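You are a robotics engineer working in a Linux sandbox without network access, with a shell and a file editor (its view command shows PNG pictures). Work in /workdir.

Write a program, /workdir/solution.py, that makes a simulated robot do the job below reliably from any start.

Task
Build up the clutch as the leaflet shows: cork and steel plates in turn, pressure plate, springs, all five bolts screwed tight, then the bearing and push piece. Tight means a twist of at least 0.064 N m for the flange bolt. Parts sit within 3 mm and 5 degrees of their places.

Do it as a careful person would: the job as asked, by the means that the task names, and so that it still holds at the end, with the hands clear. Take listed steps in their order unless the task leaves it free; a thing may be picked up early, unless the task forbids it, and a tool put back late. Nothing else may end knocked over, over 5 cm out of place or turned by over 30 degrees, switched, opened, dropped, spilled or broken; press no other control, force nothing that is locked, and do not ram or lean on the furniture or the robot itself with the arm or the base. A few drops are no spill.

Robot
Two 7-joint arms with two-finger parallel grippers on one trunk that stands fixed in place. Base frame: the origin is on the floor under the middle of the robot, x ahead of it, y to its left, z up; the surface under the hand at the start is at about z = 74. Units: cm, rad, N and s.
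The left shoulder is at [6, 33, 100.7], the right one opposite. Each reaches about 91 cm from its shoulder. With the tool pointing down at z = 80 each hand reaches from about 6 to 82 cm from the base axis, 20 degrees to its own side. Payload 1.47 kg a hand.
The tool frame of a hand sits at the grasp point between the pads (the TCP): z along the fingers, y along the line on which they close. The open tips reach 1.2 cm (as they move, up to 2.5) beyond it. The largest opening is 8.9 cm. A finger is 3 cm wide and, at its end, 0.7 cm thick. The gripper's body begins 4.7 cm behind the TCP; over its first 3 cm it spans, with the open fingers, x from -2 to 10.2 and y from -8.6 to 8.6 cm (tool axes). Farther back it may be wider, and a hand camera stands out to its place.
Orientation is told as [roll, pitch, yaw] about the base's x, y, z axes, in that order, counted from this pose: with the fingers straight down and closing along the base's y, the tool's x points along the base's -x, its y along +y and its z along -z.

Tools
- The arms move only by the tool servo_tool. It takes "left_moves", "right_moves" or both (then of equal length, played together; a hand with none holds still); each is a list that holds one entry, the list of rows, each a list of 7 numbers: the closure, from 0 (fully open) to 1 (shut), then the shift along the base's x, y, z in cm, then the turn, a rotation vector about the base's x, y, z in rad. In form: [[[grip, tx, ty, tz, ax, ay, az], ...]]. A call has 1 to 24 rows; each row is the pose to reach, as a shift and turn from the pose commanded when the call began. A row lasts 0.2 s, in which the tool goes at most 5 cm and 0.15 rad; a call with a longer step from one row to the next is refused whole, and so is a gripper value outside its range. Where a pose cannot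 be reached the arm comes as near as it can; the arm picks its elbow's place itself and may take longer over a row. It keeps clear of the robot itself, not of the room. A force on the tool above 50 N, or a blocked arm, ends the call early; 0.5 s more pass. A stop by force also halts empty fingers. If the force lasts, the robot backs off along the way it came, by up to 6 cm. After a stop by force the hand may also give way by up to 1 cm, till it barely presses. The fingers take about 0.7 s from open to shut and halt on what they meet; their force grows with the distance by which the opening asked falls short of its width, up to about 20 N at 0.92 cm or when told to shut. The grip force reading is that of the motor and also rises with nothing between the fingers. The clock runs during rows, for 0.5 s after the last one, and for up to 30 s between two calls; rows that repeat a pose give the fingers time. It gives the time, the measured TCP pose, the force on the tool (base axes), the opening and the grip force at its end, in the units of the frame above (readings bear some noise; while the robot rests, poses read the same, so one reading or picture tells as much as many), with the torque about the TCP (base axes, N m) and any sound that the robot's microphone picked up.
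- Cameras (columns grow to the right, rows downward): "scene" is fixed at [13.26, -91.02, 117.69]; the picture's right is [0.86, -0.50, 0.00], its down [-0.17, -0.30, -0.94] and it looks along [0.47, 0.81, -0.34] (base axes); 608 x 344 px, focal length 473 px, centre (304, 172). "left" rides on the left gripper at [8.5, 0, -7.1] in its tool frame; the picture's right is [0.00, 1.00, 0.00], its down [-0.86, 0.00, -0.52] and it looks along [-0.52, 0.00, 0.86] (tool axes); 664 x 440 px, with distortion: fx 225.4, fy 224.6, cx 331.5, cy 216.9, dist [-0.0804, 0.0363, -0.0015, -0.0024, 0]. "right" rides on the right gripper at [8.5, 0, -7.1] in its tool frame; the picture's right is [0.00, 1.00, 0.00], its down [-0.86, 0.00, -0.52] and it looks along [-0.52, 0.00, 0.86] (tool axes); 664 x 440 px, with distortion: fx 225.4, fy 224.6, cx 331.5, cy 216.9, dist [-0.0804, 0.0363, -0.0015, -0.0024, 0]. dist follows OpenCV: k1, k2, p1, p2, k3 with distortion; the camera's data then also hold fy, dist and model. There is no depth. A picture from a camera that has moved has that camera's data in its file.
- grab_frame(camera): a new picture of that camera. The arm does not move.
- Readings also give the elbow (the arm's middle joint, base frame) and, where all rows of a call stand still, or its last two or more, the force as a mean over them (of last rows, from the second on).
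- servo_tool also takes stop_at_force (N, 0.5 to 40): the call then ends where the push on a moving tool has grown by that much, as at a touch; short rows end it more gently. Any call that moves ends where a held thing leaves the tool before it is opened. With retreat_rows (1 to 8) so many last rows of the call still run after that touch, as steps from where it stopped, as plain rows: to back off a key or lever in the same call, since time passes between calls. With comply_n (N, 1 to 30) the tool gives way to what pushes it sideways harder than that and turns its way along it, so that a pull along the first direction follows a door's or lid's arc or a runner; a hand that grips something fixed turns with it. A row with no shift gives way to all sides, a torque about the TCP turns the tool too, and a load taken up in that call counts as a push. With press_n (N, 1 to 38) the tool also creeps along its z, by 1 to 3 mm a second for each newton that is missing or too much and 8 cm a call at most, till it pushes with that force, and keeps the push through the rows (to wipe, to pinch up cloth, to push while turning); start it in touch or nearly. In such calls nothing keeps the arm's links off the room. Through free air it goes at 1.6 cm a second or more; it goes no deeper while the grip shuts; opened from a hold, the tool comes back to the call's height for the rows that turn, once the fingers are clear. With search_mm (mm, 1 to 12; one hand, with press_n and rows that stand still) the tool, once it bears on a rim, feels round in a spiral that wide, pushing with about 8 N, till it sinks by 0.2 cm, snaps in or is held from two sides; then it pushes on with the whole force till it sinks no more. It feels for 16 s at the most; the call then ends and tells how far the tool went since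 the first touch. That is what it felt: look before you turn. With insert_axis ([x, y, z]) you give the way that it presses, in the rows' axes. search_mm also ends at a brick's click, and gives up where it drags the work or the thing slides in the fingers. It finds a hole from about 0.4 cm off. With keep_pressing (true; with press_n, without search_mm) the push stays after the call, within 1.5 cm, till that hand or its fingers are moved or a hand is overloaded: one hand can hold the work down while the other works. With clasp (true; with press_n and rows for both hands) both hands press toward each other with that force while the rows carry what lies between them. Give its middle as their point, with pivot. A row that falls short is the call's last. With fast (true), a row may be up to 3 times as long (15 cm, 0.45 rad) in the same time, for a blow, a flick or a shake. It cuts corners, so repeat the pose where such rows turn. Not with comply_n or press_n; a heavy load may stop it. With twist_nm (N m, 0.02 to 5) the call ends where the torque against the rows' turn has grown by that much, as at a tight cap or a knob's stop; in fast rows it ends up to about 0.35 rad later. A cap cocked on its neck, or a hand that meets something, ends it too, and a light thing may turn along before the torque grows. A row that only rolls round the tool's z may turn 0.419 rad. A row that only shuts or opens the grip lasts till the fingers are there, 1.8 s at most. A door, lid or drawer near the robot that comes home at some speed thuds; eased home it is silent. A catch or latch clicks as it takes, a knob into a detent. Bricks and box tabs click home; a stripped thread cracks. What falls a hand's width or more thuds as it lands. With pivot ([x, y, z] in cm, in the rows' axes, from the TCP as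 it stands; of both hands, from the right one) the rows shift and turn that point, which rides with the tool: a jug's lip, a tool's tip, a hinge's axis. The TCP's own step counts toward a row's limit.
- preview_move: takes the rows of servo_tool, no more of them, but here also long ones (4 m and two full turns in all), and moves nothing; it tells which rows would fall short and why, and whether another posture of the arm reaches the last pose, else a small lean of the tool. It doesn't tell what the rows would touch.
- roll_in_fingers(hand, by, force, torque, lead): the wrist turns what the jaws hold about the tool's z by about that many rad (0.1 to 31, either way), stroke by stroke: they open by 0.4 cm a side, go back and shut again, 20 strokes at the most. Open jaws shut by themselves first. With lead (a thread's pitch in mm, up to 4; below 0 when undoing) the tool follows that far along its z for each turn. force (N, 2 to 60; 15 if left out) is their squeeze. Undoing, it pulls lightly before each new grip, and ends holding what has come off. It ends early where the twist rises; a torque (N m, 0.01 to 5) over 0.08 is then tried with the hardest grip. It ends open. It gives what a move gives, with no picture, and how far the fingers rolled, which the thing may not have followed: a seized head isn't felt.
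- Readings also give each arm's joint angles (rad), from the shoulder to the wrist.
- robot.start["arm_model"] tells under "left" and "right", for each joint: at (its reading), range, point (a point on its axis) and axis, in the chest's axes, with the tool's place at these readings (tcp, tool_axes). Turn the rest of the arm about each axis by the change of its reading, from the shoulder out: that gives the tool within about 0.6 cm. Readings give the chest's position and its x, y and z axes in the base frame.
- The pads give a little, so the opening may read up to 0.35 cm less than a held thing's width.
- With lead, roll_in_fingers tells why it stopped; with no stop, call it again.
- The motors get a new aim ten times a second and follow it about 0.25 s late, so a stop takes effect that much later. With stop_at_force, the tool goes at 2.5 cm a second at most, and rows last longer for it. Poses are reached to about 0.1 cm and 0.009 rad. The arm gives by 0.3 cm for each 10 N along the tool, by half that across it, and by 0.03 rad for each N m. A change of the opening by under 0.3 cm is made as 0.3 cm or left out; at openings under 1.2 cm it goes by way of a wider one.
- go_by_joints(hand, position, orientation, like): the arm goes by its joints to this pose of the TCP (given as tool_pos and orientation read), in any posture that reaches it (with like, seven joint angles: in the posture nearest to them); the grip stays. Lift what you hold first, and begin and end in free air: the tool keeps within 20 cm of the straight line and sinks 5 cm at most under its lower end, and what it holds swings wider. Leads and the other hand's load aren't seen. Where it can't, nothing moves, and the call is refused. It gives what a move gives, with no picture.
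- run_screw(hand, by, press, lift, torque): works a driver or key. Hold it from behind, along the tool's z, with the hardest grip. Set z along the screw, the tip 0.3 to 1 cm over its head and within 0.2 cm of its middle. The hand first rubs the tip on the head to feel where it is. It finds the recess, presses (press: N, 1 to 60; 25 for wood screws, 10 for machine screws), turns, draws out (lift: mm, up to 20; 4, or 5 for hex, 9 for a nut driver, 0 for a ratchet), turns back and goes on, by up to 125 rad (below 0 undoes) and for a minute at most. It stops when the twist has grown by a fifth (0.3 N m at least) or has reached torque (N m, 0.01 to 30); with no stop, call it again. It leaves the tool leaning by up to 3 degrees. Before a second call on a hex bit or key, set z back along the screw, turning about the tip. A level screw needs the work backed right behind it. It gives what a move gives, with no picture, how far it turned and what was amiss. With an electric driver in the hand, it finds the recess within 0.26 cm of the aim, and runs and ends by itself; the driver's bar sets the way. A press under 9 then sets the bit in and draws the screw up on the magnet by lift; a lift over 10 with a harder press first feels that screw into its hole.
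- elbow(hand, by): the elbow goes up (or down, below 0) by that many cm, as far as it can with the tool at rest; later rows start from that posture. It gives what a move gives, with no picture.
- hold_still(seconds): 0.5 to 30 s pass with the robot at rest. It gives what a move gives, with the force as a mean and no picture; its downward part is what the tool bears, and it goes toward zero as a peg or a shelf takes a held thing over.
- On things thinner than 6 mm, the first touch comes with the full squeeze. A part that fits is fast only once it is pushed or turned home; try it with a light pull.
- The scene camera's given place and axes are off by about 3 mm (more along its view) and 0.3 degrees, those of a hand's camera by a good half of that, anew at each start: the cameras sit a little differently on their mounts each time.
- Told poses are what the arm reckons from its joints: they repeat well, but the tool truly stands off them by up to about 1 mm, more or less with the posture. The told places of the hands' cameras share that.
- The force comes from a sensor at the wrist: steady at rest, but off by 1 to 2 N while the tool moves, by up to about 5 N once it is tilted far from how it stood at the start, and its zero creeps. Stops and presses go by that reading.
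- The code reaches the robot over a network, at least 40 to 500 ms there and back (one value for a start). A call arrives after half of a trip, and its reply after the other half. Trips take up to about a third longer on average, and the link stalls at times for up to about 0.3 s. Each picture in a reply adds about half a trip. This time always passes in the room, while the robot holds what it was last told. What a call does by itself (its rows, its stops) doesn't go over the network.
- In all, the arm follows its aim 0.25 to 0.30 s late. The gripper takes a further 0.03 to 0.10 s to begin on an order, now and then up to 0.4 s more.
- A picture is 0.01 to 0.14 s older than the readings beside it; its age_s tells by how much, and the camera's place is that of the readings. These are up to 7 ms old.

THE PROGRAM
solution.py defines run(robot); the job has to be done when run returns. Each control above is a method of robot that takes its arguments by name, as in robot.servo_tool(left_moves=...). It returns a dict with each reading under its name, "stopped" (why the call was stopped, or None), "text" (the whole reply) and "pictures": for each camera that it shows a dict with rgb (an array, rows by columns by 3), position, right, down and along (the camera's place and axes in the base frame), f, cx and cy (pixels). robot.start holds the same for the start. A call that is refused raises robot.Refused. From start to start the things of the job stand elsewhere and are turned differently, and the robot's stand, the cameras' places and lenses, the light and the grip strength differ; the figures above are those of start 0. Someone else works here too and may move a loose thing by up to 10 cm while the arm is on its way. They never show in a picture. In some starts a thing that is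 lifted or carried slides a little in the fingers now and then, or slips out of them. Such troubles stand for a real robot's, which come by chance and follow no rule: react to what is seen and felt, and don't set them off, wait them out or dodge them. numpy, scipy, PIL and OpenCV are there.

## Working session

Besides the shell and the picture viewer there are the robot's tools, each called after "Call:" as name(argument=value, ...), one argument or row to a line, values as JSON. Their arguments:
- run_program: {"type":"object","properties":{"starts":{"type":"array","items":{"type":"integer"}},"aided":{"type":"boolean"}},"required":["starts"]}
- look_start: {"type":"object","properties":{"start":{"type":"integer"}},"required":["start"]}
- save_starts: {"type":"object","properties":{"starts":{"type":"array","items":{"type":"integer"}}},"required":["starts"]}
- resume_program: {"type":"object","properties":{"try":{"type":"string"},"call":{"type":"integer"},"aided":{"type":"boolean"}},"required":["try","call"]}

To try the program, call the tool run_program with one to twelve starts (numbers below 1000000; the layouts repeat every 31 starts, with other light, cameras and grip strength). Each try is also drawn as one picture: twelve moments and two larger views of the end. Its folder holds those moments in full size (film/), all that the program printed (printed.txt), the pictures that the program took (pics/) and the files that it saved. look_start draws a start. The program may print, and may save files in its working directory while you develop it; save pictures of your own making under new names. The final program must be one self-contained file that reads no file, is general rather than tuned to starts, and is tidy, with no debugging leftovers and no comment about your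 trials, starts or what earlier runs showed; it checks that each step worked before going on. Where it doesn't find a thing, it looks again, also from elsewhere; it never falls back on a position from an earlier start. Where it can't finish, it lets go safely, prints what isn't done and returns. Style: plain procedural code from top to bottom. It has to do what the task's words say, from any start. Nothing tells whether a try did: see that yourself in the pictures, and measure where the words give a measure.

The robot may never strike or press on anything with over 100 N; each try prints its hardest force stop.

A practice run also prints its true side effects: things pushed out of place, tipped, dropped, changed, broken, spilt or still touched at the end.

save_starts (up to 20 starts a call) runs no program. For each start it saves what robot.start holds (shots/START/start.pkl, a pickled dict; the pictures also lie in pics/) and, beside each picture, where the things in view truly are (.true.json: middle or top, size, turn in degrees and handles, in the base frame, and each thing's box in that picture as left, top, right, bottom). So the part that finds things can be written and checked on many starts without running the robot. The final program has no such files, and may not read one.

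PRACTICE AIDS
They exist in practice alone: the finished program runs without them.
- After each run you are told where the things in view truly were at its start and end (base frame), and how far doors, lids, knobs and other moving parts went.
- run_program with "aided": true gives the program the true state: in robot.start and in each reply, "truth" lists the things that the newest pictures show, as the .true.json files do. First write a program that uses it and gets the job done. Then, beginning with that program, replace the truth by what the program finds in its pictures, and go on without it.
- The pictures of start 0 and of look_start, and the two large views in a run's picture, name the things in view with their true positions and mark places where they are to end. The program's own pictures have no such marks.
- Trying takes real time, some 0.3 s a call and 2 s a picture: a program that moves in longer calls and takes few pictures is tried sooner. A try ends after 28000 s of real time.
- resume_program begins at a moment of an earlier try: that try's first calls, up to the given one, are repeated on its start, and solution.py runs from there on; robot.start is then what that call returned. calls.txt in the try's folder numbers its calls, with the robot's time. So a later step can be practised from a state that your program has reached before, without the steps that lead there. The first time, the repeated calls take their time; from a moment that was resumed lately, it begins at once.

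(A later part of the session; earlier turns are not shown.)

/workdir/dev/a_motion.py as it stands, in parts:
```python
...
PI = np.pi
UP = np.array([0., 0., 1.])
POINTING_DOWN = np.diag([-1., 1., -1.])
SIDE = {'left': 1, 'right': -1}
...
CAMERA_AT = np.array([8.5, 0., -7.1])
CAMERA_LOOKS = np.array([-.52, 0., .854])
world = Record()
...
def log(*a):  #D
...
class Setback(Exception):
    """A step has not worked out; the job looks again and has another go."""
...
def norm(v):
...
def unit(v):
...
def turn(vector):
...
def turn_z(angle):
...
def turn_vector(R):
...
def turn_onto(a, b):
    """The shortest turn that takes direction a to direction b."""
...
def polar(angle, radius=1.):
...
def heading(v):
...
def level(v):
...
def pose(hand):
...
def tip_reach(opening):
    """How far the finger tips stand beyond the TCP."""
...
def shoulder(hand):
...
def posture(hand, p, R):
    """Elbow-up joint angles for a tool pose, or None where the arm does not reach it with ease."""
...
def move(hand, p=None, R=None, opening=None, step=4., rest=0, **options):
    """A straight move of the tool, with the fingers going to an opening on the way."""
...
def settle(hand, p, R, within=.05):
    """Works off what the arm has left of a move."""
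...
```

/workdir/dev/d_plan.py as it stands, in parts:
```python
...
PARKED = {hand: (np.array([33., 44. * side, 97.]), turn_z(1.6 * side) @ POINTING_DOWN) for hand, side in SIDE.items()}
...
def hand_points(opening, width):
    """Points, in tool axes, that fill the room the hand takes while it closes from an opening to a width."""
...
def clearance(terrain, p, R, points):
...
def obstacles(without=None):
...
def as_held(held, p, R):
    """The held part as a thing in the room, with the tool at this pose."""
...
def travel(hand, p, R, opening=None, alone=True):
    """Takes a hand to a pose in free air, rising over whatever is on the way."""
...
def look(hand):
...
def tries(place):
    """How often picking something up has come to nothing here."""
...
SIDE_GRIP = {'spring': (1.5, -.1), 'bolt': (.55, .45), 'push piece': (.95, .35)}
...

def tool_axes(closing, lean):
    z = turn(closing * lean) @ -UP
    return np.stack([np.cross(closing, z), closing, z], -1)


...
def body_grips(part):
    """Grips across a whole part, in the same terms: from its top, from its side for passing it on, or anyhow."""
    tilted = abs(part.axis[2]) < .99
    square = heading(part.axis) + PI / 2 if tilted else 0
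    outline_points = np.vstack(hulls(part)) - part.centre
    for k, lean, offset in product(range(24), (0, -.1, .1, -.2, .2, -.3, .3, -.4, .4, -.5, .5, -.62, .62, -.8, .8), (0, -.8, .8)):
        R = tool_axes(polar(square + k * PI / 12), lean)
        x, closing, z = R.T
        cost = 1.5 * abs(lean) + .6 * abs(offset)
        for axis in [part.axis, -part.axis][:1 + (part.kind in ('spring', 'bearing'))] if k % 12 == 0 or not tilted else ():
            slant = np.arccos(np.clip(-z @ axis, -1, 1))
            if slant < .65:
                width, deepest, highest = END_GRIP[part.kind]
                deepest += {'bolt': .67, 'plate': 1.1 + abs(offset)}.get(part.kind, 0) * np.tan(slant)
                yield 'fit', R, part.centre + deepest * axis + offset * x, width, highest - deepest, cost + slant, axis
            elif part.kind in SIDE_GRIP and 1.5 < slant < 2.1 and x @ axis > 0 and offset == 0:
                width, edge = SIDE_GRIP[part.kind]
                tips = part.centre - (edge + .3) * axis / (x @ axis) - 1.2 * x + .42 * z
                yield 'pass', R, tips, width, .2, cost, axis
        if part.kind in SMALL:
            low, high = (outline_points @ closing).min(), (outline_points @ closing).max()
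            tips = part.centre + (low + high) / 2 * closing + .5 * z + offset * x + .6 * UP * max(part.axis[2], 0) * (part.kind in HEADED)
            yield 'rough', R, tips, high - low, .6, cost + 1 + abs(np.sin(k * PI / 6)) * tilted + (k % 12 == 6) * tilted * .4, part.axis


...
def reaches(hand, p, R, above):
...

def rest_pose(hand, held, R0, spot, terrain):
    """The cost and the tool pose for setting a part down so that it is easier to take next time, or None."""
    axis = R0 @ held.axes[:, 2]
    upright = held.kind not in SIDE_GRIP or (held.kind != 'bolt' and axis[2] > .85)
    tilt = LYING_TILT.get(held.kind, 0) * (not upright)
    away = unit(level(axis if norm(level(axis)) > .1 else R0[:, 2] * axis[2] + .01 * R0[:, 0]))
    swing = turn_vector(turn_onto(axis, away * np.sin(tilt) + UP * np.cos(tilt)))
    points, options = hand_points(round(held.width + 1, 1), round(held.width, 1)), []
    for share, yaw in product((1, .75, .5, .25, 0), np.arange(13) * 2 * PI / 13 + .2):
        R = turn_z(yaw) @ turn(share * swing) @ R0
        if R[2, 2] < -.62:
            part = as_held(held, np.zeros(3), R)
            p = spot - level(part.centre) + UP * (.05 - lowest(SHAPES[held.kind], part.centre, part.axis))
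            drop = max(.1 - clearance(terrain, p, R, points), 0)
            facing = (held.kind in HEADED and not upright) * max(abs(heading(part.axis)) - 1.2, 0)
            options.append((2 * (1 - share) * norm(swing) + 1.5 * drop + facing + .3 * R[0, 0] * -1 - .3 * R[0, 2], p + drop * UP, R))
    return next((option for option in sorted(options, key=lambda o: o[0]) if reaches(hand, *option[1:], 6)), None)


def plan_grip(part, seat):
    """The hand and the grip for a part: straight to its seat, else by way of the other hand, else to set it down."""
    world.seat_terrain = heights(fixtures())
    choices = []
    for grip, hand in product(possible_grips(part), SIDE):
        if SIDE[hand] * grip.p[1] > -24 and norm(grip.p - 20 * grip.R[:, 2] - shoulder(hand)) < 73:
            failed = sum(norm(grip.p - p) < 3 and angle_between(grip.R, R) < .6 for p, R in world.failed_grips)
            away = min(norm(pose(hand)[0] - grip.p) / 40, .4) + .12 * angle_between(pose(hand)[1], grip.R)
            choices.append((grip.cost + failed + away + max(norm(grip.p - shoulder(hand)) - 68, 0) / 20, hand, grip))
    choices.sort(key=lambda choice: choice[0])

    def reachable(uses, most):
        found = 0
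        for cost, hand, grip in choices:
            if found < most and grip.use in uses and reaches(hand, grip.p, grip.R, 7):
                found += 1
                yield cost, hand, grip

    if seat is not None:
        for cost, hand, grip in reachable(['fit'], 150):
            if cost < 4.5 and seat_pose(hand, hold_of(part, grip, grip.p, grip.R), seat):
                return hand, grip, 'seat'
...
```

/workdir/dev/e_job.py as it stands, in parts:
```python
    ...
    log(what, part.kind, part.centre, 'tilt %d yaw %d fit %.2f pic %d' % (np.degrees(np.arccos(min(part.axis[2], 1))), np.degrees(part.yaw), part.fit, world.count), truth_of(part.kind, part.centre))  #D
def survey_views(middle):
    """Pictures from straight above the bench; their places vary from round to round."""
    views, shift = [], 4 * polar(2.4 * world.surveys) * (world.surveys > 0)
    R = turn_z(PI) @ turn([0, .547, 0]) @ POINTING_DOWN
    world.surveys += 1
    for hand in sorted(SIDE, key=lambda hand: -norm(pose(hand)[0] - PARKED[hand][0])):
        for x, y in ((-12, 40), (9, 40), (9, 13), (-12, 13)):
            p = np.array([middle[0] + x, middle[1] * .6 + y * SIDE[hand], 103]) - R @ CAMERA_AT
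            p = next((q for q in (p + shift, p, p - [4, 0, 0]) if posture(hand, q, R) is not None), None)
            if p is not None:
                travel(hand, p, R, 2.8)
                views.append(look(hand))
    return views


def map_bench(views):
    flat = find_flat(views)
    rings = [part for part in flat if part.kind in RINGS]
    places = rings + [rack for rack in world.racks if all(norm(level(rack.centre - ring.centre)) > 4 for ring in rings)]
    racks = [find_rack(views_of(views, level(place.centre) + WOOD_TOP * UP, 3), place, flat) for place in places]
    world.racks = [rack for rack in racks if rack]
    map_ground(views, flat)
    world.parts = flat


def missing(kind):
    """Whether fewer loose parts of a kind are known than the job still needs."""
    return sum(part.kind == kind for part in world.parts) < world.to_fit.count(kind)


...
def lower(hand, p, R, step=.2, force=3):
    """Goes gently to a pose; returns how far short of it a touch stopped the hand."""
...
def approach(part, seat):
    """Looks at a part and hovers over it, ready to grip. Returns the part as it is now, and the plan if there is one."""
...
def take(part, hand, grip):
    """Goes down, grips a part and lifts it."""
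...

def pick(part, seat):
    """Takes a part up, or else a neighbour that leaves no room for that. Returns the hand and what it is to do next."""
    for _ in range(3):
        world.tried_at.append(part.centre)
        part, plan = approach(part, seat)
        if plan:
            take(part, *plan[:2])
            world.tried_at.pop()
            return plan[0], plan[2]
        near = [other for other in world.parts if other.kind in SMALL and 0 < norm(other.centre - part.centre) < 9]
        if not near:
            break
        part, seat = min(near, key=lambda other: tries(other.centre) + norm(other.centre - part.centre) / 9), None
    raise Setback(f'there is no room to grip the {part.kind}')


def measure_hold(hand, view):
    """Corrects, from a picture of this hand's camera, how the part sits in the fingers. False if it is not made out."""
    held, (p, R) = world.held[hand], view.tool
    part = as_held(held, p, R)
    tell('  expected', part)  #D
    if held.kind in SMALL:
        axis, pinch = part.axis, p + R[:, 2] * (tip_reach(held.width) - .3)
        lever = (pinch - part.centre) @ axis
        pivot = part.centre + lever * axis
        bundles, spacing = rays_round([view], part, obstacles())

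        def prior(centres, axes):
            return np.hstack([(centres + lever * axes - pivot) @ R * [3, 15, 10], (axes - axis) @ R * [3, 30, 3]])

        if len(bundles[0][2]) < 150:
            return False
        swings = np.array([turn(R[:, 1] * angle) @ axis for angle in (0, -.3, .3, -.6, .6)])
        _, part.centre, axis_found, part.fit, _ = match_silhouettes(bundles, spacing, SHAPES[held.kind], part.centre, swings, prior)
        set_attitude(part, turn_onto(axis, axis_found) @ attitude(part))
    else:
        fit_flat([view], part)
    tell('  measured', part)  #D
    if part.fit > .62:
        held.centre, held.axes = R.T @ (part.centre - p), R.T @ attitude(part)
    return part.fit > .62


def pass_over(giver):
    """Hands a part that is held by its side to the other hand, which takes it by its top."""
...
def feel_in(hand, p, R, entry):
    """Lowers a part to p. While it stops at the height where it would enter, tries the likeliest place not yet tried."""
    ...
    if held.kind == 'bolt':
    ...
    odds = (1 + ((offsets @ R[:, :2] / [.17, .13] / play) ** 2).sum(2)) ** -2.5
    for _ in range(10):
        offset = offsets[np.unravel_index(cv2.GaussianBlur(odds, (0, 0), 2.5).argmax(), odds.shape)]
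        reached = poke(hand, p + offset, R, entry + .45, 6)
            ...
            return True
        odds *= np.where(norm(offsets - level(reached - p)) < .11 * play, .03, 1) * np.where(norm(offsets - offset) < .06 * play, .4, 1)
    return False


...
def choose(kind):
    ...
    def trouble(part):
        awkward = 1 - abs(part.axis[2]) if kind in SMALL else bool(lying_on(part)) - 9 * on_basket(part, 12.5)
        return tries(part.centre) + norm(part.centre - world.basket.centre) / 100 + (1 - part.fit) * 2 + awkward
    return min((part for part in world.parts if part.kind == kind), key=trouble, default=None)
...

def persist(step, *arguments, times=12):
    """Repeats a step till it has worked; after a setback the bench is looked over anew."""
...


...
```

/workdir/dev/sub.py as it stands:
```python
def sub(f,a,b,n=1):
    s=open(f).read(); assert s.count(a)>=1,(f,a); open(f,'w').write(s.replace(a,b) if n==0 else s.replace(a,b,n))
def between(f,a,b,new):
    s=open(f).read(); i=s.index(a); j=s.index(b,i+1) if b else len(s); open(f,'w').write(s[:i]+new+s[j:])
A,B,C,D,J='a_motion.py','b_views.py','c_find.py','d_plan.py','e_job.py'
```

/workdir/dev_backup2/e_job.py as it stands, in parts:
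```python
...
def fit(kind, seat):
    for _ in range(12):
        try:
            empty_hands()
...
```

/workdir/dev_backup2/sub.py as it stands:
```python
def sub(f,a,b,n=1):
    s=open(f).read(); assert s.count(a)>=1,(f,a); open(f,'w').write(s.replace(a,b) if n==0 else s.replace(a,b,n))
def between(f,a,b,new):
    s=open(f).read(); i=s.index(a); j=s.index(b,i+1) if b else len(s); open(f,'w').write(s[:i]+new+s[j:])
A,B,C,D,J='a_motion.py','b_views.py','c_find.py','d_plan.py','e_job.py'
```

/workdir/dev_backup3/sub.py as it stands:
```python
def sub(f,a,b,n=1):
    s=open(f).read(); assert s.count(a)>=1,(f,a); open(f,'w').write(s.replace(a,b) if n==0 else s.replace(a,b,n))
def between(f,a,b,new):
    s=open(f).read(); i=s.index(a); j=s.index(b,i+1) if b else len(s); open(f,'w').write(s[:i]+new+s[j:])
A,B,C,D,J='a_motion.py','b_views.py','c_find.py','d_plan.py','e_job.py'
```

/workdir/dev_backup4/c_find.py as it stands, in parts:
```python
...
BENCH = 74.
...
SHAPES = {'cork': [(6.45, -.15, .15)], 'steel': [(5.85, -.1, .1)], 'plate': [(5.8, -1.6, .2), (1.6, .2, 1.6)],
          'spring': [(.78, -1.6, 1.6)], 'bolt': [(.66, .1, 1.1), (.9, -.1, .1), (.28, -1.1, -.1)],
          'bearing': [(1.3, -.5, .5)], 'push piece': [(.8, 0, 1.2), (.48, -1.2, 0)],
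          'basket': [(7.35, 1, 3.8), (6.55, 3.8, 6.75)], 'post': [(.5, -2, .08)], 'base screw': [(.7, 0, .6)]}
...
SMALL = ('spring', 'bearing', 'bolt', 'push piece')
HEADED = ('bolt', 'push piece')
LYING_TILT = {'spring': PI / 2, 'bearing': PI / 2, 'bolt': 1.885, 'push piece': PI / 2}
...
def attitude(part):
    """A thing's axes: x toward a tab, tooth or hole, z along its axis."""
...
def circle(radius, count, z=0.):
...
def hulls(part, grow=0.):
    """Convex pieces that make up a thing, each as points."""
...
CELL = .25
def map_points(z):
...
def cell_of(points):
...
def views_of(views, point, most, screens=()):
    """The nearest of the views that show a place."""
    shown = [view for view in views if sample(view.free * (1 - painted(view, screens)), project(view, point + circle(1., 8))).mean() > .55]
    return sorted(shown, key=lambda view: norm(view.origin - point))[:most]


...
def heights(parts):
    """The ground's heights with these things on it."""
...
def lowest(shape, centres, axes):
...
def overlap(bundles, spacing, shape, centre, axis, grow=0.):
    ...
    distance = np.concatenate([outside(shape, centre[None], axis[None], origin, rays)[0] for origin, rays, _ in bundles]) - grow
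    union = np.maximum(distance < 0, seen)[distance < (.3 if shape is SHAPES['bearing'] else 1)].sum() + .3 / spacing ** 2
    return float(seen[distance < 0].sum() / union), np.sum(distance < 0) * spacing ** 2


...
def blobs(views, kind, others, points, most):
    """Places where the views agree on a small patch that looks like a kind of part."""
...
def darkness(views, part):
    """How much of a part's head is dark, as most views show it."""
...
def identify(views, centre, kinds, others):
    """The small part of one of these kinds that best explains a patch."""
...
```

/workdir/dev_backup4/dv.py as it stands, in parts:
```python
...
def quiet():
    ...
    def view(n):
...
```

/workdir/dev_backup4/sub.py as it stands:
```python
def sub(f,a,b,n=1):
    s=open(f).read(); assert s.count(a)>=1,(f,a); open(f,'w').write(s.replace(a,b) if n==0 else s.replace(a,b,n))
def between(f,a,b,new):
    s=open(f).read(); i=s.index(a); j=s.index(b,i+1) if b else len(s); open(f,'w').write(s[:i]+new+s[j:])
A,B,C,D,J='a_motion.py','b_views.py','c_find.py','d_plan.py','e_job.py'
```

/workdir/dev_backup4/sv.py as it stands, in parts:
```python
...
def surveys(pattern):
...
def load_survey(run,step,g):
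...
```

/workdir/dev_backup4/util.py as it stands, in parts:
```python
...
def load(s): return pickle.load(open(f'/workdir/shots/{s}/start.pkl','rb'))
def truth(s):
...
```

View /workdir/view/a.png

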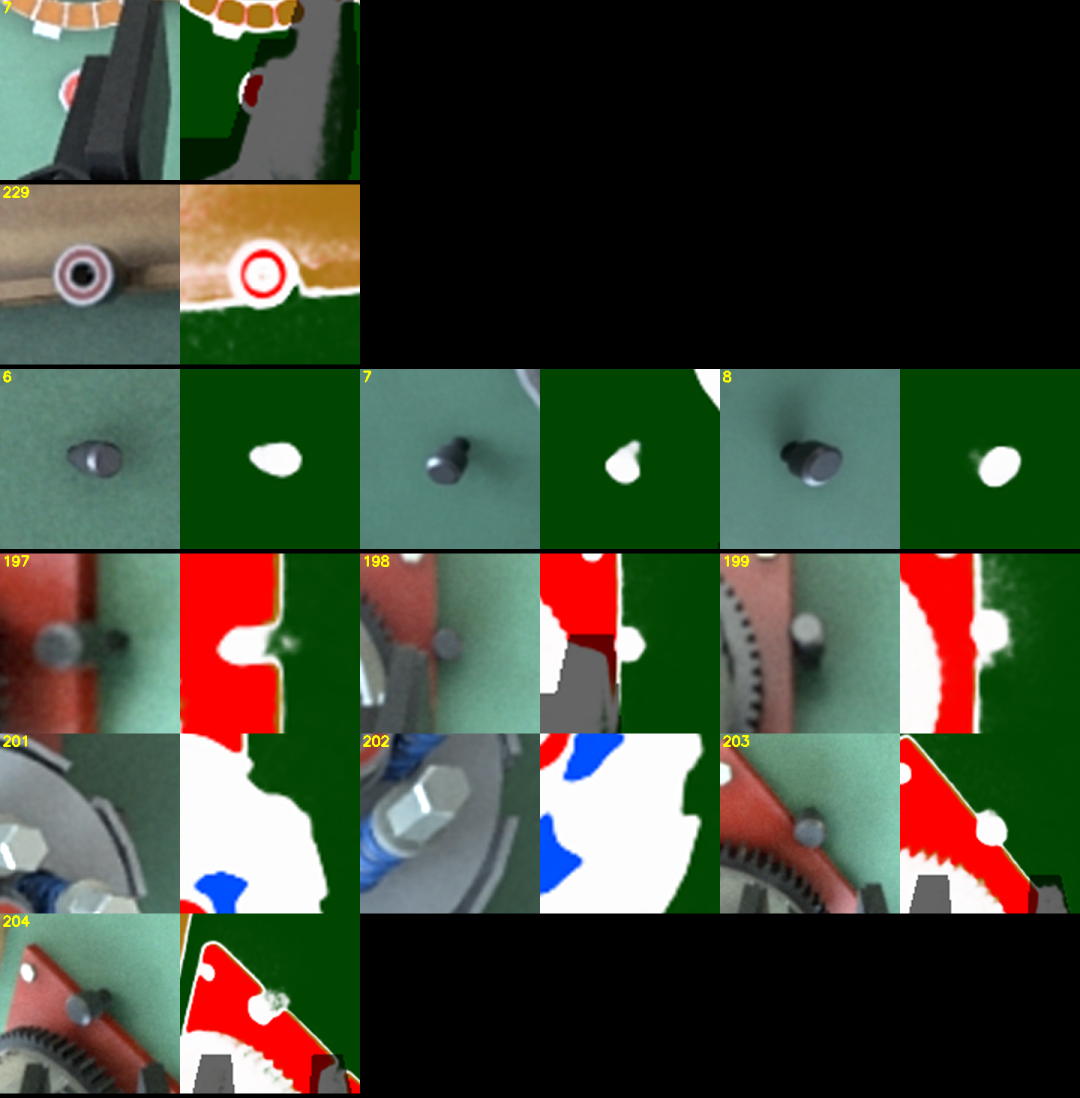

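```bash
cd /workdir/dev; cat > t36.py <<'E'
from sv import *
import sys
quiet()
for r,s,first,c,kinds in (('021_start23',0,1,[41,-14.1,75.2],HEADED),('021_start7',19,197,[59.2,-9.3,75.2],HEADED),('021_start7',0,1,[59.2,-9.3,75.2],HEADED),('021_start6',17,227,[49.4,29.3,75.9],('bearing',))):
    g=[x for x in surveys(r) if x[2][0]==first][0][2]
    V,T=load_survey(r,s,g); map_bench(V); c=np.array(c)
    print(r,g,[ (round(v,2),p.round(1).tolist()) for v,p in blobs(V,kinds[0],obstacles(),map_points(BENCH),20) if norm(p-c)<4], world.bench[cell_of(c)])
    near=views_of(V,c,4,[world.basket]); p=identify(near,c,kinds,obstacles())
    print([v.n for v in near],[(q.kind,q.centre.round(2),q.axis.round(2),round(q.fit,2),darkness(near,q)) for q in p.rivals.values()])
E
OMP_NUM_THREADS=1 python t36.py
```

```text
021_start23 [1, 2, 3, 4, 5, 6] [(0.95, [41.0, -14.0, 76.1])] True
[6, 1] [('bolt', array([ 41.09, -13.89,  76.21]), array([ 0.  ,  0.01, -1.  ]), np.float64(0.3), 0.6447712182998657), ('push piece', array([ 41.18, -13.36,  76.13]), array([-0.14, -0.99,  0.01]), np.float64(0.16), 0.3924836814403534)]
021_start7 [197, 198, 199, 200, 201, 202] [(0.97, [59.2, -9.2, 76.1])] True
[198, 199, 197] [('bolt', array([59.2 , -9.32, 75.9 ]), array([0., 0., 1.]), 0.52, 0.9875816702842712), ('push piece', array([59.19, -9.32, 76.59]), array([ 0.03, -0.01, -1.  ]), np.float64(0.58), 0.9921568632125854)]
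021_start7 [1, 2, 3, 4, 5, 6] [(0.98, [59.2, -9.2, 76.1])] True
[6, 4] [('bolt', array([59.18, -9.32, 76.1 ]), array([ 0.  ,  0.01, -1.  ]), 0.55, 0.9910130500793457), ('push piece', array([59.16, -9.19, 75.46]), array([ 0.01, -0.24,  0.97]), 0.68, 0.9905228614807129)]
021_start6 [227, 228, 229, 230, 231, 232, 233] [(0.8, [49.2, 28.8, 76.8])] False
[229] [('bearing', array([49.38, 29.23, 75.9 ]), array([0., 0., 1.]), np.float64(0.39), 0.9470587968826294)]
```

```bash
cd /workdir/dev; grep -n "SETBACK\|STEP 1[0-2]\|seen spring" ../runs/021_start14/log.txt | tail -32 | cut -c1-170; python - <<'E'
import json,glob
for f in sorted(glob.glob('/workdir/shots/*/*.true.json')+glob.glob('/workdir/shots/*/pics/*.true.json'))[:3]:
    d=json.load(open(f)); d=d if isinstance(d,list) else d.get('things',d)
    print(f,[ (t['name'],t.get('centre'),t.get('size')) for t in d if 'leaf' in t['name'] or 'sheet' in t['name']])
E
```

```text
79:245 SETBACK the bearing is not where it was
113:349  seen spring [65.74, 4.07, 74.93] tilt 87 yaw 0 fit 0.89 pic 53 TRUTH [0.06, 0.03, 0.07] yaw -78 tilt 99
152:486  seen spring [47.62, 1.44, 75.6] tilt 0 yaw 0 fit 0.87 pic 70 TRUTH [0.18, -0.04, 0.0] yaw 76 tilt 0
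168:530  seen spring [74.86, -6.66, 77.0] tilt 0 yaw 0 fit 0.87 pic 76 TRUTH [0.14, 0.06, -0.0] yaw 105 tilt 0
182:570 == STEP 10 spring
186:587  seen spring [69.9, 7.77, 76.1] tilt 0 yaw 0 fit 0.82 pic 82 TRUTH [0.1, 0.03, 0.0] yaw -115 tilt 0
201:625 == STEP 11 spring
203:631  seen spring [41.65, 0.06, 74.7] tilt 89 yaw 0 fit 0.90 pic 88 TRUTH [0.05, 0.04, 0.0] yaw -97 tilt 90
220:682 == STEP 12 spring
222:697  seen spring [76.15, 2.61, 74.74] tilt 89 yaw 0 fit 0.89 pic 95 TRUTH [0.15, 0.09, -0.04] yaw 5 tilt 90
224:714 SETBACK the bearing is not where it was
228:753  seen spring [76.18, 2.62, 74.75] tilt 89 yaw 0 fit 0.87 pic 105 TRUTH [0.12, 0.08, -0.05] yaw 5 tilt 90
236:798  seen spring [76.2, 2.64, 74.75] tilt 89 yaw 0 fit 0.90 pic 110 TRUTH [0.1, 0.06, -0.05] yaw 5 tilt 90
237:798 SETBACK there is no room to grip the spring
242:850  seen spring [76.16, 2.6, 74.74] tilt 89 yaw 0 fit 0.89 pic 119 TRUTH [0.14, 0.1, -0.04] yaw 5 tilt 90
243:850 SETBACK there is no room to grip the spring
249:900  seen spring [76.17, 2.63, 74.76] tilt 89 yaw 0 fit 0.88 pic 127 TRUTH [0.13, 0.07, -0.06] yaw 5 tilt 90
250:900 SETBACK there is no room to grip the spring
257:954  seen spring [76.16, 2.62, 74.75] tilt 89 yaw 0 fit 0.87 pic 136 TRUTH [0.14, 0.08, -0.05] yaw 5 tilt 90
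258:954 SETBACK there is no room to grip the spring
264:1008  seen spring [76.13, 2.61, 74.75] tilt 89 yaw 0 fit 0.89 pic 145 TRUTH [0.17, 0.09, -0.05] yaw 5 tilt 90
265:1008 SETBACK there is no room to grip the spring
271:1053  seen spring [76.17, 2.65, 74.75] tilt 89 yaw 0 fit 0.91 pic 153 TRUTH [0.13, 0.05, -0.05] yaw 5 tilt 90
272:1053 SETBACK there is no room to grip the spring
277:1103  seen spring [76.17, 2.63, 74.79] tilt 89 yaw 0 fit 0.88 pic 162 TRUTH [0.13, 0.07, -0.09] yaw 5 tilt 90
278:1103 SETBACK there is no room to grip the spring
283:1148  seen spring [76.14, 2.61, 74.73] tilt 89 yaw 0 fit 0.89 pic 170 TRUTH [0.16, 0.09, -0.03] yaw 5 tilt 90
286:1168 SETBACK the bearing is not where it was
289:1201  seen spring [76.17, 2.63, 74.76] tilt 89 yaw 0 fit 0.88 pic 180 TRUTH [0.13, 0.07, -0.06] yaw 5 tilt 90
292:1236 SETBACK the push piece is not where it was
297:1285  seen spring [76.16, 2.63, 74.73] tilt 89 yaw 0 fit 0.88 pic 193 TRUTH [0.14, 0.07, -0.03] yaw 5 tilt 90
298:1285 SETBACK there is no room to grip the spring
/workdir/shots/0/pics/000_left.true.json []
/workdir/shots/0/pics/000_right.true.json []
/workdir/shots/0/pics/000_scene.true.json []
```

```bash
cd /workdir/dev; python z.py 021_start14 76.2 2.6 74.8 7 176-185
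```

```text
(no output)
```

View /workdir/view/a.png

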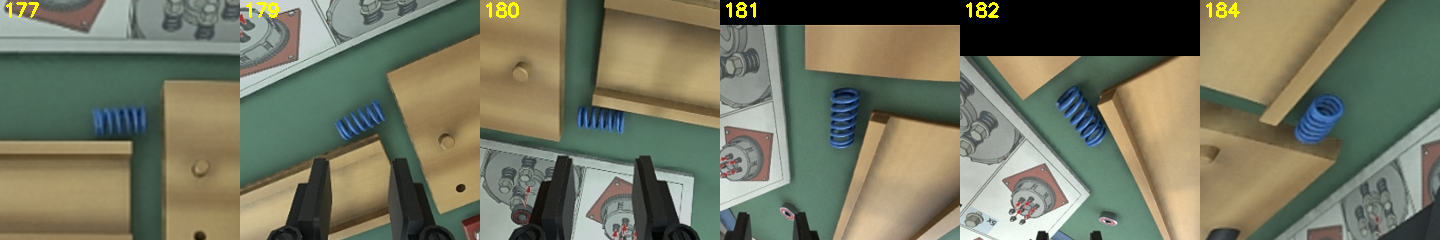

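```bash
cd /workdir/dev; python st.py 021 bolt | grep -v " t0 " | cut -c1-150; cat t32.py; python - <<'E'
import pickle,glob
T=pickle.load(open(glob.glob('/workdir/runs/015_start9')[0]+'/truth.pkl','rb'))['truth']
print([(t['name'],t['centre'],t.get('size')) for t in T if not any(k in t['name'] for k in ('cork','steel','spring','bolt'))])
E
```

```text
0 1058 r pass t107 z74.99 ln0.30 r0.00 g0.55 m0.28/-8/.81 P1.25 m0.25/1/.78 rim0.25 f0.0 f0.04 f0.13 f0.02 f0.38 top0.52 top-0.08
0 1332 r pass t107 z74.9 ln0.10 r0.00 g0.55 m0.21/-5/.78 P1.25 m0.05/0/.71 rim0.04 f0.39 top0.52 top-0.07
0 1561 l pass t107 z75.01 ln0.00 r0.10 g0.55 m0.35/-8/.78 P1.25 m0.29/2/.79 rim0.16 f-0.1 f-0.12 f-0.08 f-0.08 f-0.08 f-0.06 f0.31 top0.54 top-0.07
10 1274 r rough t108 z74.95 ln0.00 r0.39 g1.77 REST
10 1296 r pass t106 z74.94 ln0.00 r0.00 g0.57 m0.22/-4/.80 P1.23 m0.07/4/.71 rim0.02 f0.41 top0.57 top-0.06
10 1517 r rough t107 z74.98 ln0.10 r0.00 g1.8 REST
10 1543 r pass t107 z74.97 ln0.00 r0.00 g0.57 m0.12/1/.78 P1.2 m0.02/3/.69 rim0.05 f0.41 top0.56 top-0.03
16 1239 r rough t54 z74.89 ln0.10 r0.06 g1.76 REST
16 1272 l pass t107 z74.89 ln0.00 r0.00 g0.56 m0.01/-1/.83 P1.24 m0.10/0/.79 rim-0.21 f0.38 top0.53 top-0.08
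16 1498 r rough t106 z74.87 ln0.00 r0.00 g1.84 REST
16 1529 l pass t107 z74.89 ln0.00 r0.00 g0.56 m0.30/-10/.78 P1.24 m0.03/0/.77 rim-0.14 f0.37 top0.52 top-0.08
17 998 r pass t107 z74.95 ln0.00 r0.00 g0.56 m0.21/-5/.76 P1.24 m0.11/0/.71 rim0.08 f0.05 f0.03 f0.41 top0.46 top-0.14
17 1240 l pass t107 z74.9 ln0.00 r0.00 g0.56 m0.33/-9/.79 P1.24 m0.21/2/.80 rim-0.0 f0.26 top0.54 top-0.06
17 1474 r pass t108 z74.94 ln0.00 r0.00 g0.56 m0.34/-10/.77 P1.2 m0.18/1/.77 rim0.16 f0.05 f0.04 f0.03 f0.11 f0.04 f0.04 f0.44 top0.48 top-0.14
17 1776 r rough t107 z75.01 ln0.80 r0.00 g1.76 REST
17 1815 l pass t107 z74.89 ln0.00 r0.00 g0.56 m0.11/-3/.77 P1.2 m0.04/0/.79 rim-0.12 f0.35 top0.55 top-0.06
21 1365 r fit t53 z74.8 ln0.40 r0.00 g1.25 m0.75/15/.71 rim0.02 f0.52 top-0.63 !!bolt is not in its seat
21 1461 r rough t179 z75.22 ln0.20 r0.59 g0.57 REST
21 1506 r pass t107 z75.0 ln0.00 r0.00 g0.57 m0.30/-5/.77 P1.25 m0.20/0/.78 rim0.11 f0.22 f0.38 top0.54 top-0.06
21 1729 l pass t107 z74.93 ln0.10 r0.00 g0.57 m0.29/-8/.78 P1.25 m0.17/0/.82 rim0.1 f0.03 f0.02 f0.39 top0.51 top-0.09
21 1993 l pass t107 z74.89 ln0.10 r0.00 g0.57 m0.11/2/.79 P1.25 m0.10/2/.81 rim0.02 f0.35 top0.49 top-0.08
21 2239 r rough t107 z75.0 ln0.40 r0.08 g2.31 REST
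21 2283 l pass t107 z74.92 ln0.00 r0.00 g0.57 m0.20/-3/.77 P1.25 m0.09/1/.80 rim0.03 f0.39 top0.49 top-0.07
23 1349 r pass t107 z74.9 ln0.20 r0.13 g1.6 !!grip on the bolt failed
23 1404 r pass t108 z74.94 ln0.00 r0.16 g0.56 m0.32/-8/.79 P1.25 m0.11/0/.80 rim-0.15 f-0.39 f-0.38 f-0.01 !!bolt slipped out
23 1550 r pass t107 z74.94 ln0.00 r0.00 g0.56 m0.34/-8/.80 P1.25 m0.21/0/.78 rim0.2 f0.01 f0.01 f0.01 f0.02 f-0.01 f0.04 f0.01 f0.0 f0.03 f0.02 m0.02/
23 1939 l pass t106 z74.89 ln0.00 r0.00 g0.56 m0.12/-4/.76 P1.25 m0.15/0/.82 rim-0.09 f0.37 top0.58 top-0.03
24 1136 l rough t108 z74.98 ln0.00 r0.36 g3.08 !!grip on the bolt failed
24 1187 l pass t107 z74.89 ln0.00 r0.00 g0.56 m0.24/-7/.77 P1.29 m0.09/0/.80 rim0.02 f0.02 f0.03 f0.01 f0.02 f0.41 top0.47 top-0.11
24 1666 l rough t107 z74.99 ln0.30 r0.55 g1.71 REST
24 1695 l pass t107 z74.92 ln0.00 r0.00 g0.56 m0.07/-1/.75 P1.23 m0.04/1/.82 rim-0.06 f0.37 top0.48 top-0.14
3 1572 r pass t107 z75.0 ln0.20 r0.00 g0.58 m0.26/-7/.74 P1.22 m0.19/14/.68 rim0.07 f0.15 f0.5 top0.51 top-0.09
4 1358 r pass t107 z74.97 ln0.00 r0.00 g0.55 m0.22/-7/.83 P1.23 m0.07/0/.74 rim-0.14 f0.04 f0.38 top0.48 top-0.13
4 1624 r rough t108 z75.02 ln0.00 r0.32 g1.76 REST
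4 1652 r pass t106 z75.04 ln0.00 r0.00 g0.55 m0.28/-8/.82 P1.23 m0.16/1/.76 rim-0.04 f0.03 f0.03 f0.39 top0.48 top-0.11
4 1892 r pass t108 z75.01 ln0.00 r0.00 g0.55 m0.15/-3/.82 P1.23 m0.12/0/.77 rim-0.05 f0.36 top0.46 top-0.13
6 1436 r fit t50 z74.87 ln0.40 r0.00 g1.36 m0.12/2/.82 rim0.07 f0.33 top0.56 top-0.05
7 1136 l fit t53 z74.85 ln0.40 r0.00 g1.36 m0.16/5/.69 rim0.09 f0.0 f0.06 f0.1 f0.03 f0.12 f0.03 f0.07 f0.03 f0.18 f0.05 m0.61/1/.61 rim0.08 f0.0 f0.0
7 1427 r rough t108 z74.95 ln0.00 r0.39 g1.77 REST
7 1460 r pass t107 z74.95 ln0.00 r0.00 g0.55 m0.19/2/.79 P1.19 m0.06/2/.71 rim0.07 f0.38 top0.53 top-0.06
7 1682 r pass t107 z74.9 ln0.00 r0.00 g0.55 m0.22/-6/.79 P1.25 m0.10/0/.73 rim0.09 f-0.01 f0.4 top0.53 top-0.06
7 2086 r rough t108 z74.98 ln0.20 r0.48 g1.71 REST
7 2115 r pass t106 z75.0 ln0.00 r0.00 g0.55 m0.18/0/.79 P1.25 m0.03/2/.71 rim0.11 f0.4 top0.53 top-0.06
from dv import *
import re
rows=[]
for f in sorted(glob.glob('/workdir/runs/021*/log.txt')):
    meta=pickle.load(open(f.replace('log.txt','meta.pkl'),'rb')); use=None
    for l in open(f):
        w=l.split()
        if len(w)<3: continue
        if w[1]=='grip': use=w[3]; pokes=[]; bolt=False
        if w[1]=='expected': e=np.array(eval(re.search(r'\[.*?\]',l)[0])); bolt=w[2]=='bolt'
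        if w[1]=='measured': m=np.array(eval(re.search(r'\[.*?\]',l)[0])); n=int(re.search(r'pic (\d+)',l)[1]); fit=float(re.search(r'fit (\S+)',l)[1]); tilt=int(re.search(r'tilt (\d+)',l)[1]); pokes=[]
        if w[1]=='posts': posts_=l.split('] ')[1].strip()
        if w[1]=='rim' and len(w)==3: rim=float(w[2])
        if w[1]=='feel' and bolt:
            o=np.array(eval(re.search(r'\[.*?\]',l)[0])); d=float(l.split('depth ')[1].split()[0]); pokes.append(o)
            if d>.25:
                M=meta[n-1]; R=M['pose'][1]; h=M['held']; dm=(m-e)@R*(fit>.62)
                c=h['centre']+dm; sight=c+[0,0,1.1]-CAMERA_AT
                corr=sight/sight[2]*rim   # tool shift (tool axes, approx)
                true=np.array([c[0]-corr[0]*-1*-1-o[0],c[1]-o[1],c[2]+rim])
                print(f.split('/')[-2][9:],n,M['hand'][0],use,'nom',h['centre'][[0,2]],'dm',dm,'tilt',tilt,'rim %.2f'%rim,'hit',o,len(pokes),'posts',posts_)
[('pressure plate', [76.5, -34.0, 75.6], [11.6, 11.6, 3.2]), ('release bearing', [59.2, -30.0, 76.1], [2.6, 2.6, 1.0]), ('push piece', [52.0, -13.8, 75.2], [1.6, 1.6, 2.4])]
```

```bash
cd /workdir/dev; python - <<'E'
from sub import *
# ---- survey
between(J,"def survey_views(middle):","def map_bench",'''def survey_views(middle):
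    """Pictures from above the bench; their places vary from round to round."""
    views, shift = [], 3.5 * polar(2.4 * world.surveys) * (world.surveys > 0)
    world.surveys += 1
    for hand in sorted(SIDE, key=lambda hand: -norm(pose(hand)[0] - PARKED[hand][0])):
        for x, y in ((-14, 40), (-2, 40), (9, 40), (9, 13), (-2, 13), (-14, 13)):
            for yaw, inward in product((0, .6, -.6, 1.2), (0, .25)):
                R = turn_z(PI + yaw * SIDE[hand]) @ turn([0, .547 - .2 * (x > 0), 0]) @ POINTING_DOWN
                p = np.array([middle[0] + x * (1 - inward), middle[1] * .6 + y * SIDE[hand], 103]) + shift - R @ CAMERA_AT
                if posture(hand, p, R) is not None:
                    travel(hand, p, R, 2.8)
                    views.append(look(hand))
                    break
    return views


''')
sub(C,"""    return sorted(shown, key=lambda view: norm(view.origin - point))[:most]
""","""    shown.sort(key=lambda view: norm(view.origin - point))
    return [view for view in shown[:most] if norm(view.origin - point) < 1.7 * norm(shown[0].origin - point)]
""")
sub(C,"""    union = np.maximum(distance < 0, seen)[distance < (.3 if shape is SHAPES['bearing'] else 1)].sum() + .3 / spacing ** 2
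    return float(seen[distance < 0].sum() / union), np.sum(distance < 0) * spacing ** 2
""","""    margin, full = (.3, .8) if shape is SHAPES['bearing'] else (1, 1)
    union = np.maximum(distance < 0, seen)[distance < margin].sum() + .3 / spacing ** 2
    return float(seen[distance < 0].sum() / union / full), np.sum(distance < 0) * spacing ** 2
""")
E
python - <<'E'
import sys; sys.path.insert(0,'/workdir/dev')
from dv import *
for a in (.547,.347,.747):
    R=turn_z(PI)@turn([0,a,0])@POINTING_DOWN; print(a,R@CAMERA_LOOKS,R[:,2],R@CAMERA_AT)
E
```

```text
0.547 [ 0. -0. -1.] [ 0.52 -0.   -0.85] [ 3.57 -0.   10.49]
0.347 [-0.2   0.   -0.98] [ 0.34 -0.   -0.94] [ 5.58 -0.    9.57]
0.747 [ 0.2  -0.   -0.98] [ 0.68 -0.   -0.73] [ 1.41 -0.   10.98]
```

```bash
cd /workdir/dev; python - <<'E'
from sub import *
sub(J,".547 - .2 * (x > 0)",".547 + .2 * (x > 0)")
# ---- leans
sub(D,"(0, -.1, .1, -.2, .2, -.3, .3, -.4, .4, -.5, .5, -.62, .62, -.8, .8), (0, -.8, .8)):","LEANS, (0, -.8, .8)):")
sub(D,"            if slant < .65:\n","            if slant < (.25 if part.kind == 'bolt' and tilted else .65):\n")
sub(D,"""

def tool_axes(closing, lean):""","""LEANS = (0, *(sign * lean for lean in (.1, .2, .3, .4, .5, .62, .8, .95, 1.1) for sign in (-1, 1)))


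def tool_axes(closing, lean):""")
between(D,"def rest_pose(","def plan_grip",'''def rest_pose(hand, held, R0, spot, terrain):
    """The cost and the tool pose for setting a part down so that it is easier to take next time, or None."""
    axis = R0 @ held.axes[:, 2]
    upright = held.kind not in SIDE_GRIP or (held.kind != 'bolt' and axis[2] > .85)
    tilt = LYING_TILT.get(held.kind, 0) * (not upright)
    away = unit(level(axis if norm(level(axis)) > .1 else R0[:, 2] * axis[2] + .01 * R0[:, 0]))
    swing = turn_vector(turn_onto(axis, away * np.sin(tilt) + UP * np.cos(tilt)))
    swings = [share * swing for share in (1, .75, .5, .25, 0)] + [.4 * turn_vector(turn_onto(R0[:, 2], -UP))]
    points, options = hand_points(round(held.width + 1, 1), round(held.width, 1)), []
    for swing, yaw in product(swings, np.arange(13) * 2 * PI / 13 + .2):
        R = turn_z(yaw) @ turn(swing) @ R0
        if R[2, 2] < -.62:
            part = as_held(held, np.zeros(3), R)
            p = spot - level(part.centre) + UP * (.05 - lowest(SHAPES[held.kind], part.centre, part.axis))
            drop = max(.1 - clearance(terrain, p, R, points), 0)
            askew = abs(np.arccos(np.clip(part.axis[2], -1, 1)) - tilt)
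            facing = (held.kind in HEADED and not upright) * max(abs(heading(part.axis)) - 1.2, 0)
            options.append((2 * askew + 1.5 * drop + facing - .3 * R[0, 0] - .3 * R[0, 2], p + drop * UP, R))
    return next((option for option in sorted(options, key=lambda o: o[0]) if reaches(hand, *option[1:], 6)), None)


def plan_drag(part):
    """A hand, its pose with shut finger tips on a part's top, and the way to draw the part into the open; or None."""
    terrain, body = heights(obstacles(part)), np.vstack(hulls(part))
    room = cv2.distanceTransform(np.uint8(terrain < body[:, 2].min() + .45), cv2.DIST_L2, 5) * CELL
    spine = part.centre + np.array([[-1], [0], [1]]) * part.axis * SHAPES[part.kind][0][2] * .7
    top = level(body[body[:, 2] > body[:, 2].max() - .15].mean(0)) + UP * body[:, 2].max()
    ways = []
    for way in np.r_[circle(2, 16), circle(3.5, 16)]:
        space = np.minimum([room[cell_of(spine + share * way)].min() for share in (0, .25, .5, .75, 1)], 3)
        if space.min() > min(space[0], .8) - .2:
            ways.append((.1 * norm(level(part.centre + way) - [45, 0, 0]) - space.mean() + .2 * np.sin(tries(part.centre) * heading(way)), way))
    for _, way in sorted(ways, key=lambda way: way[0])[:6]:
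        for lean, k, offset in product((0, -.3, .3, -.62, .62, -.95, .95), (0, 6, 1, 7, 5, 11, 2, 8, 4, 10, 3, 9), (0, -1, 1)):
            R = tool_axes(polar(heading(way) + PI / 2 + k * PI / 6), lean)
            p = top - R @ [1.3 * offset, 0, tip_reach(0)]
            if lean and offset * R[2, 0] >= 0:
                continue
            if all(clearance(terrain, p + share * way, R, hand_points(0, 0)) > -.1 for share in (0, .5, 1)):
                for hand in sorted(SIDE, key=lambda hand: norm(shoulder(hand) - p)):
                    if reaches(hand, p, R, 6) and reaches(hand, p + way, R, 6):
                        return hand, p, R, way


''')
sub(J,"def pick(part, seat):",'''def drag(part):
    """Draws a part a little way toward more room by pressing on its top. False if there is no way to do that."""
    plan = plan_drag(part)
    if plan:
        hand, p, R, way = plan
        log(' drag', hand, p, 'lean %.2f' % np.arccos(-R[2, 2]), way)  #D
        travel(hand, p + 2 * UP, R, 0)
        settle(hand, p + UP, R, .1)
        lower(hand, p - .4 * UP, R, .15, 2.5)
        move(hand, pose(hand)[0] + way, R, step=.25, press_n=2, insert_axis=[0, 0, -1])
        log('  dragged', pose(hand)[0] - p)  #D
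        move(hand, pose(hand)[0] + 3.5 * UP, step=1.)
        part.centre = part.centre + .6 * way
    return bool(plan)


def pick(part, seat):''')
between(J,"def pick(part, seat):","def measure_hold",'''def pick(part, seat):
    """Takes a part up, or else a neighbour that leaves no room for that. Returns the hand and what it is to do next."""
    for _ in range(4):
        world.tried_at.append(part.centre)
        part, plan = approach(part, seat)
        if plan and not (part.kind in SMALL and len(failures_near(part.centre)) % 4 == 3 and plan_drag(part)):
            take(part, *plan[:2])
            world.tried_at.pop()
            return plan[0], plan[2]
        near = [other for other in world.parts if other.kind in SMALL and 0 < norm(other.centre - part.centre) < 9]
        if part.kind in SMALL and (tries(part.centre) % 3 or not near) and drag(part):
            continue
        if not near:
            break
        part, seat = min(near, key=lambda other: tries(other.centre) + norm(other.centre - part.centre) / 9), None
    raise Setback(f'there is no room to grip the {part.kind}')


''')
E
```

```text
(no output)
```

```bash
cd /workdir/dev; python - <<'E'
from sub import *
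between(J,"def pick(part, seat):","def measure_hold",'''def pick(part, seat):
    """Takes a part up, or else a neighbour that leaves no room for that. Returns the hand and what it is to do next."""
    for _ in range(4):
        world.tried_at.append(part.centre)
        part, plan = approach(part, seat)
        near = [other for other in world.parts if other.kind in SMALL and 0 < norm(other.centre - part.centre) < 9]
        stuck = tries(part.centre) % 4 == 3 if plan else tries(part.centre) % 3 or not near
        if stuck and drag(part):
            continue
        if plan:
            take(part, *plan[:2])
            world.tried_at.pop()
            return plan[0], plan[2]
        if not near:
            break
        part, seat = min(near, key=lambda other: tries(other.centre) + norm(other.centre - part.centre) / 9), None
    raise Setback(f'there is no room to grip the {part.kind}')


''')
sub(J,'''    """Draws a part a little way toward more room by pressing on its top. False if there is no way to do that."""
    plan = plan_drag(part)
''','''    """Draws a small part that lies a little way toward more room, by pressing on its top. False if that cannot be done."""
    lying = part.kind == 'bearing' or (part.kind in SMALL and abs(part.axis[2]) < .9)
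    plan = plan_drag(part) if lying else None
''')
# ---- bolts
sub(J,"""    if part.fit > .62:
        held.centre, held.axes = R.T @ (part.centre - p), R.T @ attitude(part)
""","""    if part.fit > .62:
        centre = R.T @ (part.centre - p)
        if held.kind == 'bolt' and held.axes[2, 2] < -.9:
            centre[0] -= np.clip((centre[0] - held.centre[0]) / 2, -.1, .1)
        held.centre, held.axes = centre, R.T @ attitude(part)
""")
sub(J,"    for _ in range(10):\n        offset = offsets","    for _ in range(12):\n        offset = offsets")
sub(J,"""        odds *= np.where(norm(offsets - level(reached - p)) < .11 * play""","""        if held.kind == 'bolt' and reached[2] > entry + .15:
            p, entry = p + UP * (reached[2] - entry), reached[2]
        odds *= np.where(norm(offsets - level(reached - p)) < .09 * play""")
# ---- choice, attempts
sub(J,"(1 - part.fit) * 2 + awkward","(1 - part.fit) * 4 + awkward")
sub(J,"times=12","times=20")
sub(J,'''    """Whether fewer loose parts of a kind are known than the job still needs."""
    return sum(part.kind == kind for part in world.parts) < world.to_fit.count(kind)''','''    """Whether fewer loose parts of a kind are known for sure than the job still needs."""
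    return sum(part.kind == kind and (part.fit > .7 or tries(part.centre) < 2) for part in world.parts) < world.to_fit.count(kind)''')
E
grep -n "missing(" e_job.py; sed -n '/^def survey(/,/^def get_bearings/p' e_job.py
```

```text
38:def missing(kind):
54:    log('SURVEY', 'pic', world.count, *['%s%s' % (part.kind[:3], np.round(part.centre[:2]).astype(int).tolist()) for part in world.parts], 'MISSING', [k for k in set(world.to_fit) if missing(k)])  #D
542:    if not world.placed and missing(kind) and seated(kind, seat):
def survey(views=None):
    """Looks over the whole bench and lists the loose parts anew."""
    views = views or survey_views(world.basket.centre)
    map_bench(views)
    for kind in filter(missing, REPEATS):
        fallen = find_fallen(views, kind, world.parts)
        if fallen: tell(' fallen', fallen)  #D
        world.parts += [fallen] if fallen else []
    small = find_small(views, obstacles(), map_points(BENCH))
    small = [part for part in small if part.fit > .5 + .1 * max(abs(part.centre[1] - world.basket.centre[1]) - 50, 0)]
    world.parts, world.stale = sort_out(world.parts + small), False
    log('SURVEY', 'pic', world.count, *['%s%s' % (part.kind[:3], np.round(part.centre[:2]).astype(int).tolist()) for part in world.parts], 'MISSING', [k for k in set(world.to_fit) if missing(k)])  #D


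def get_bearings():
```

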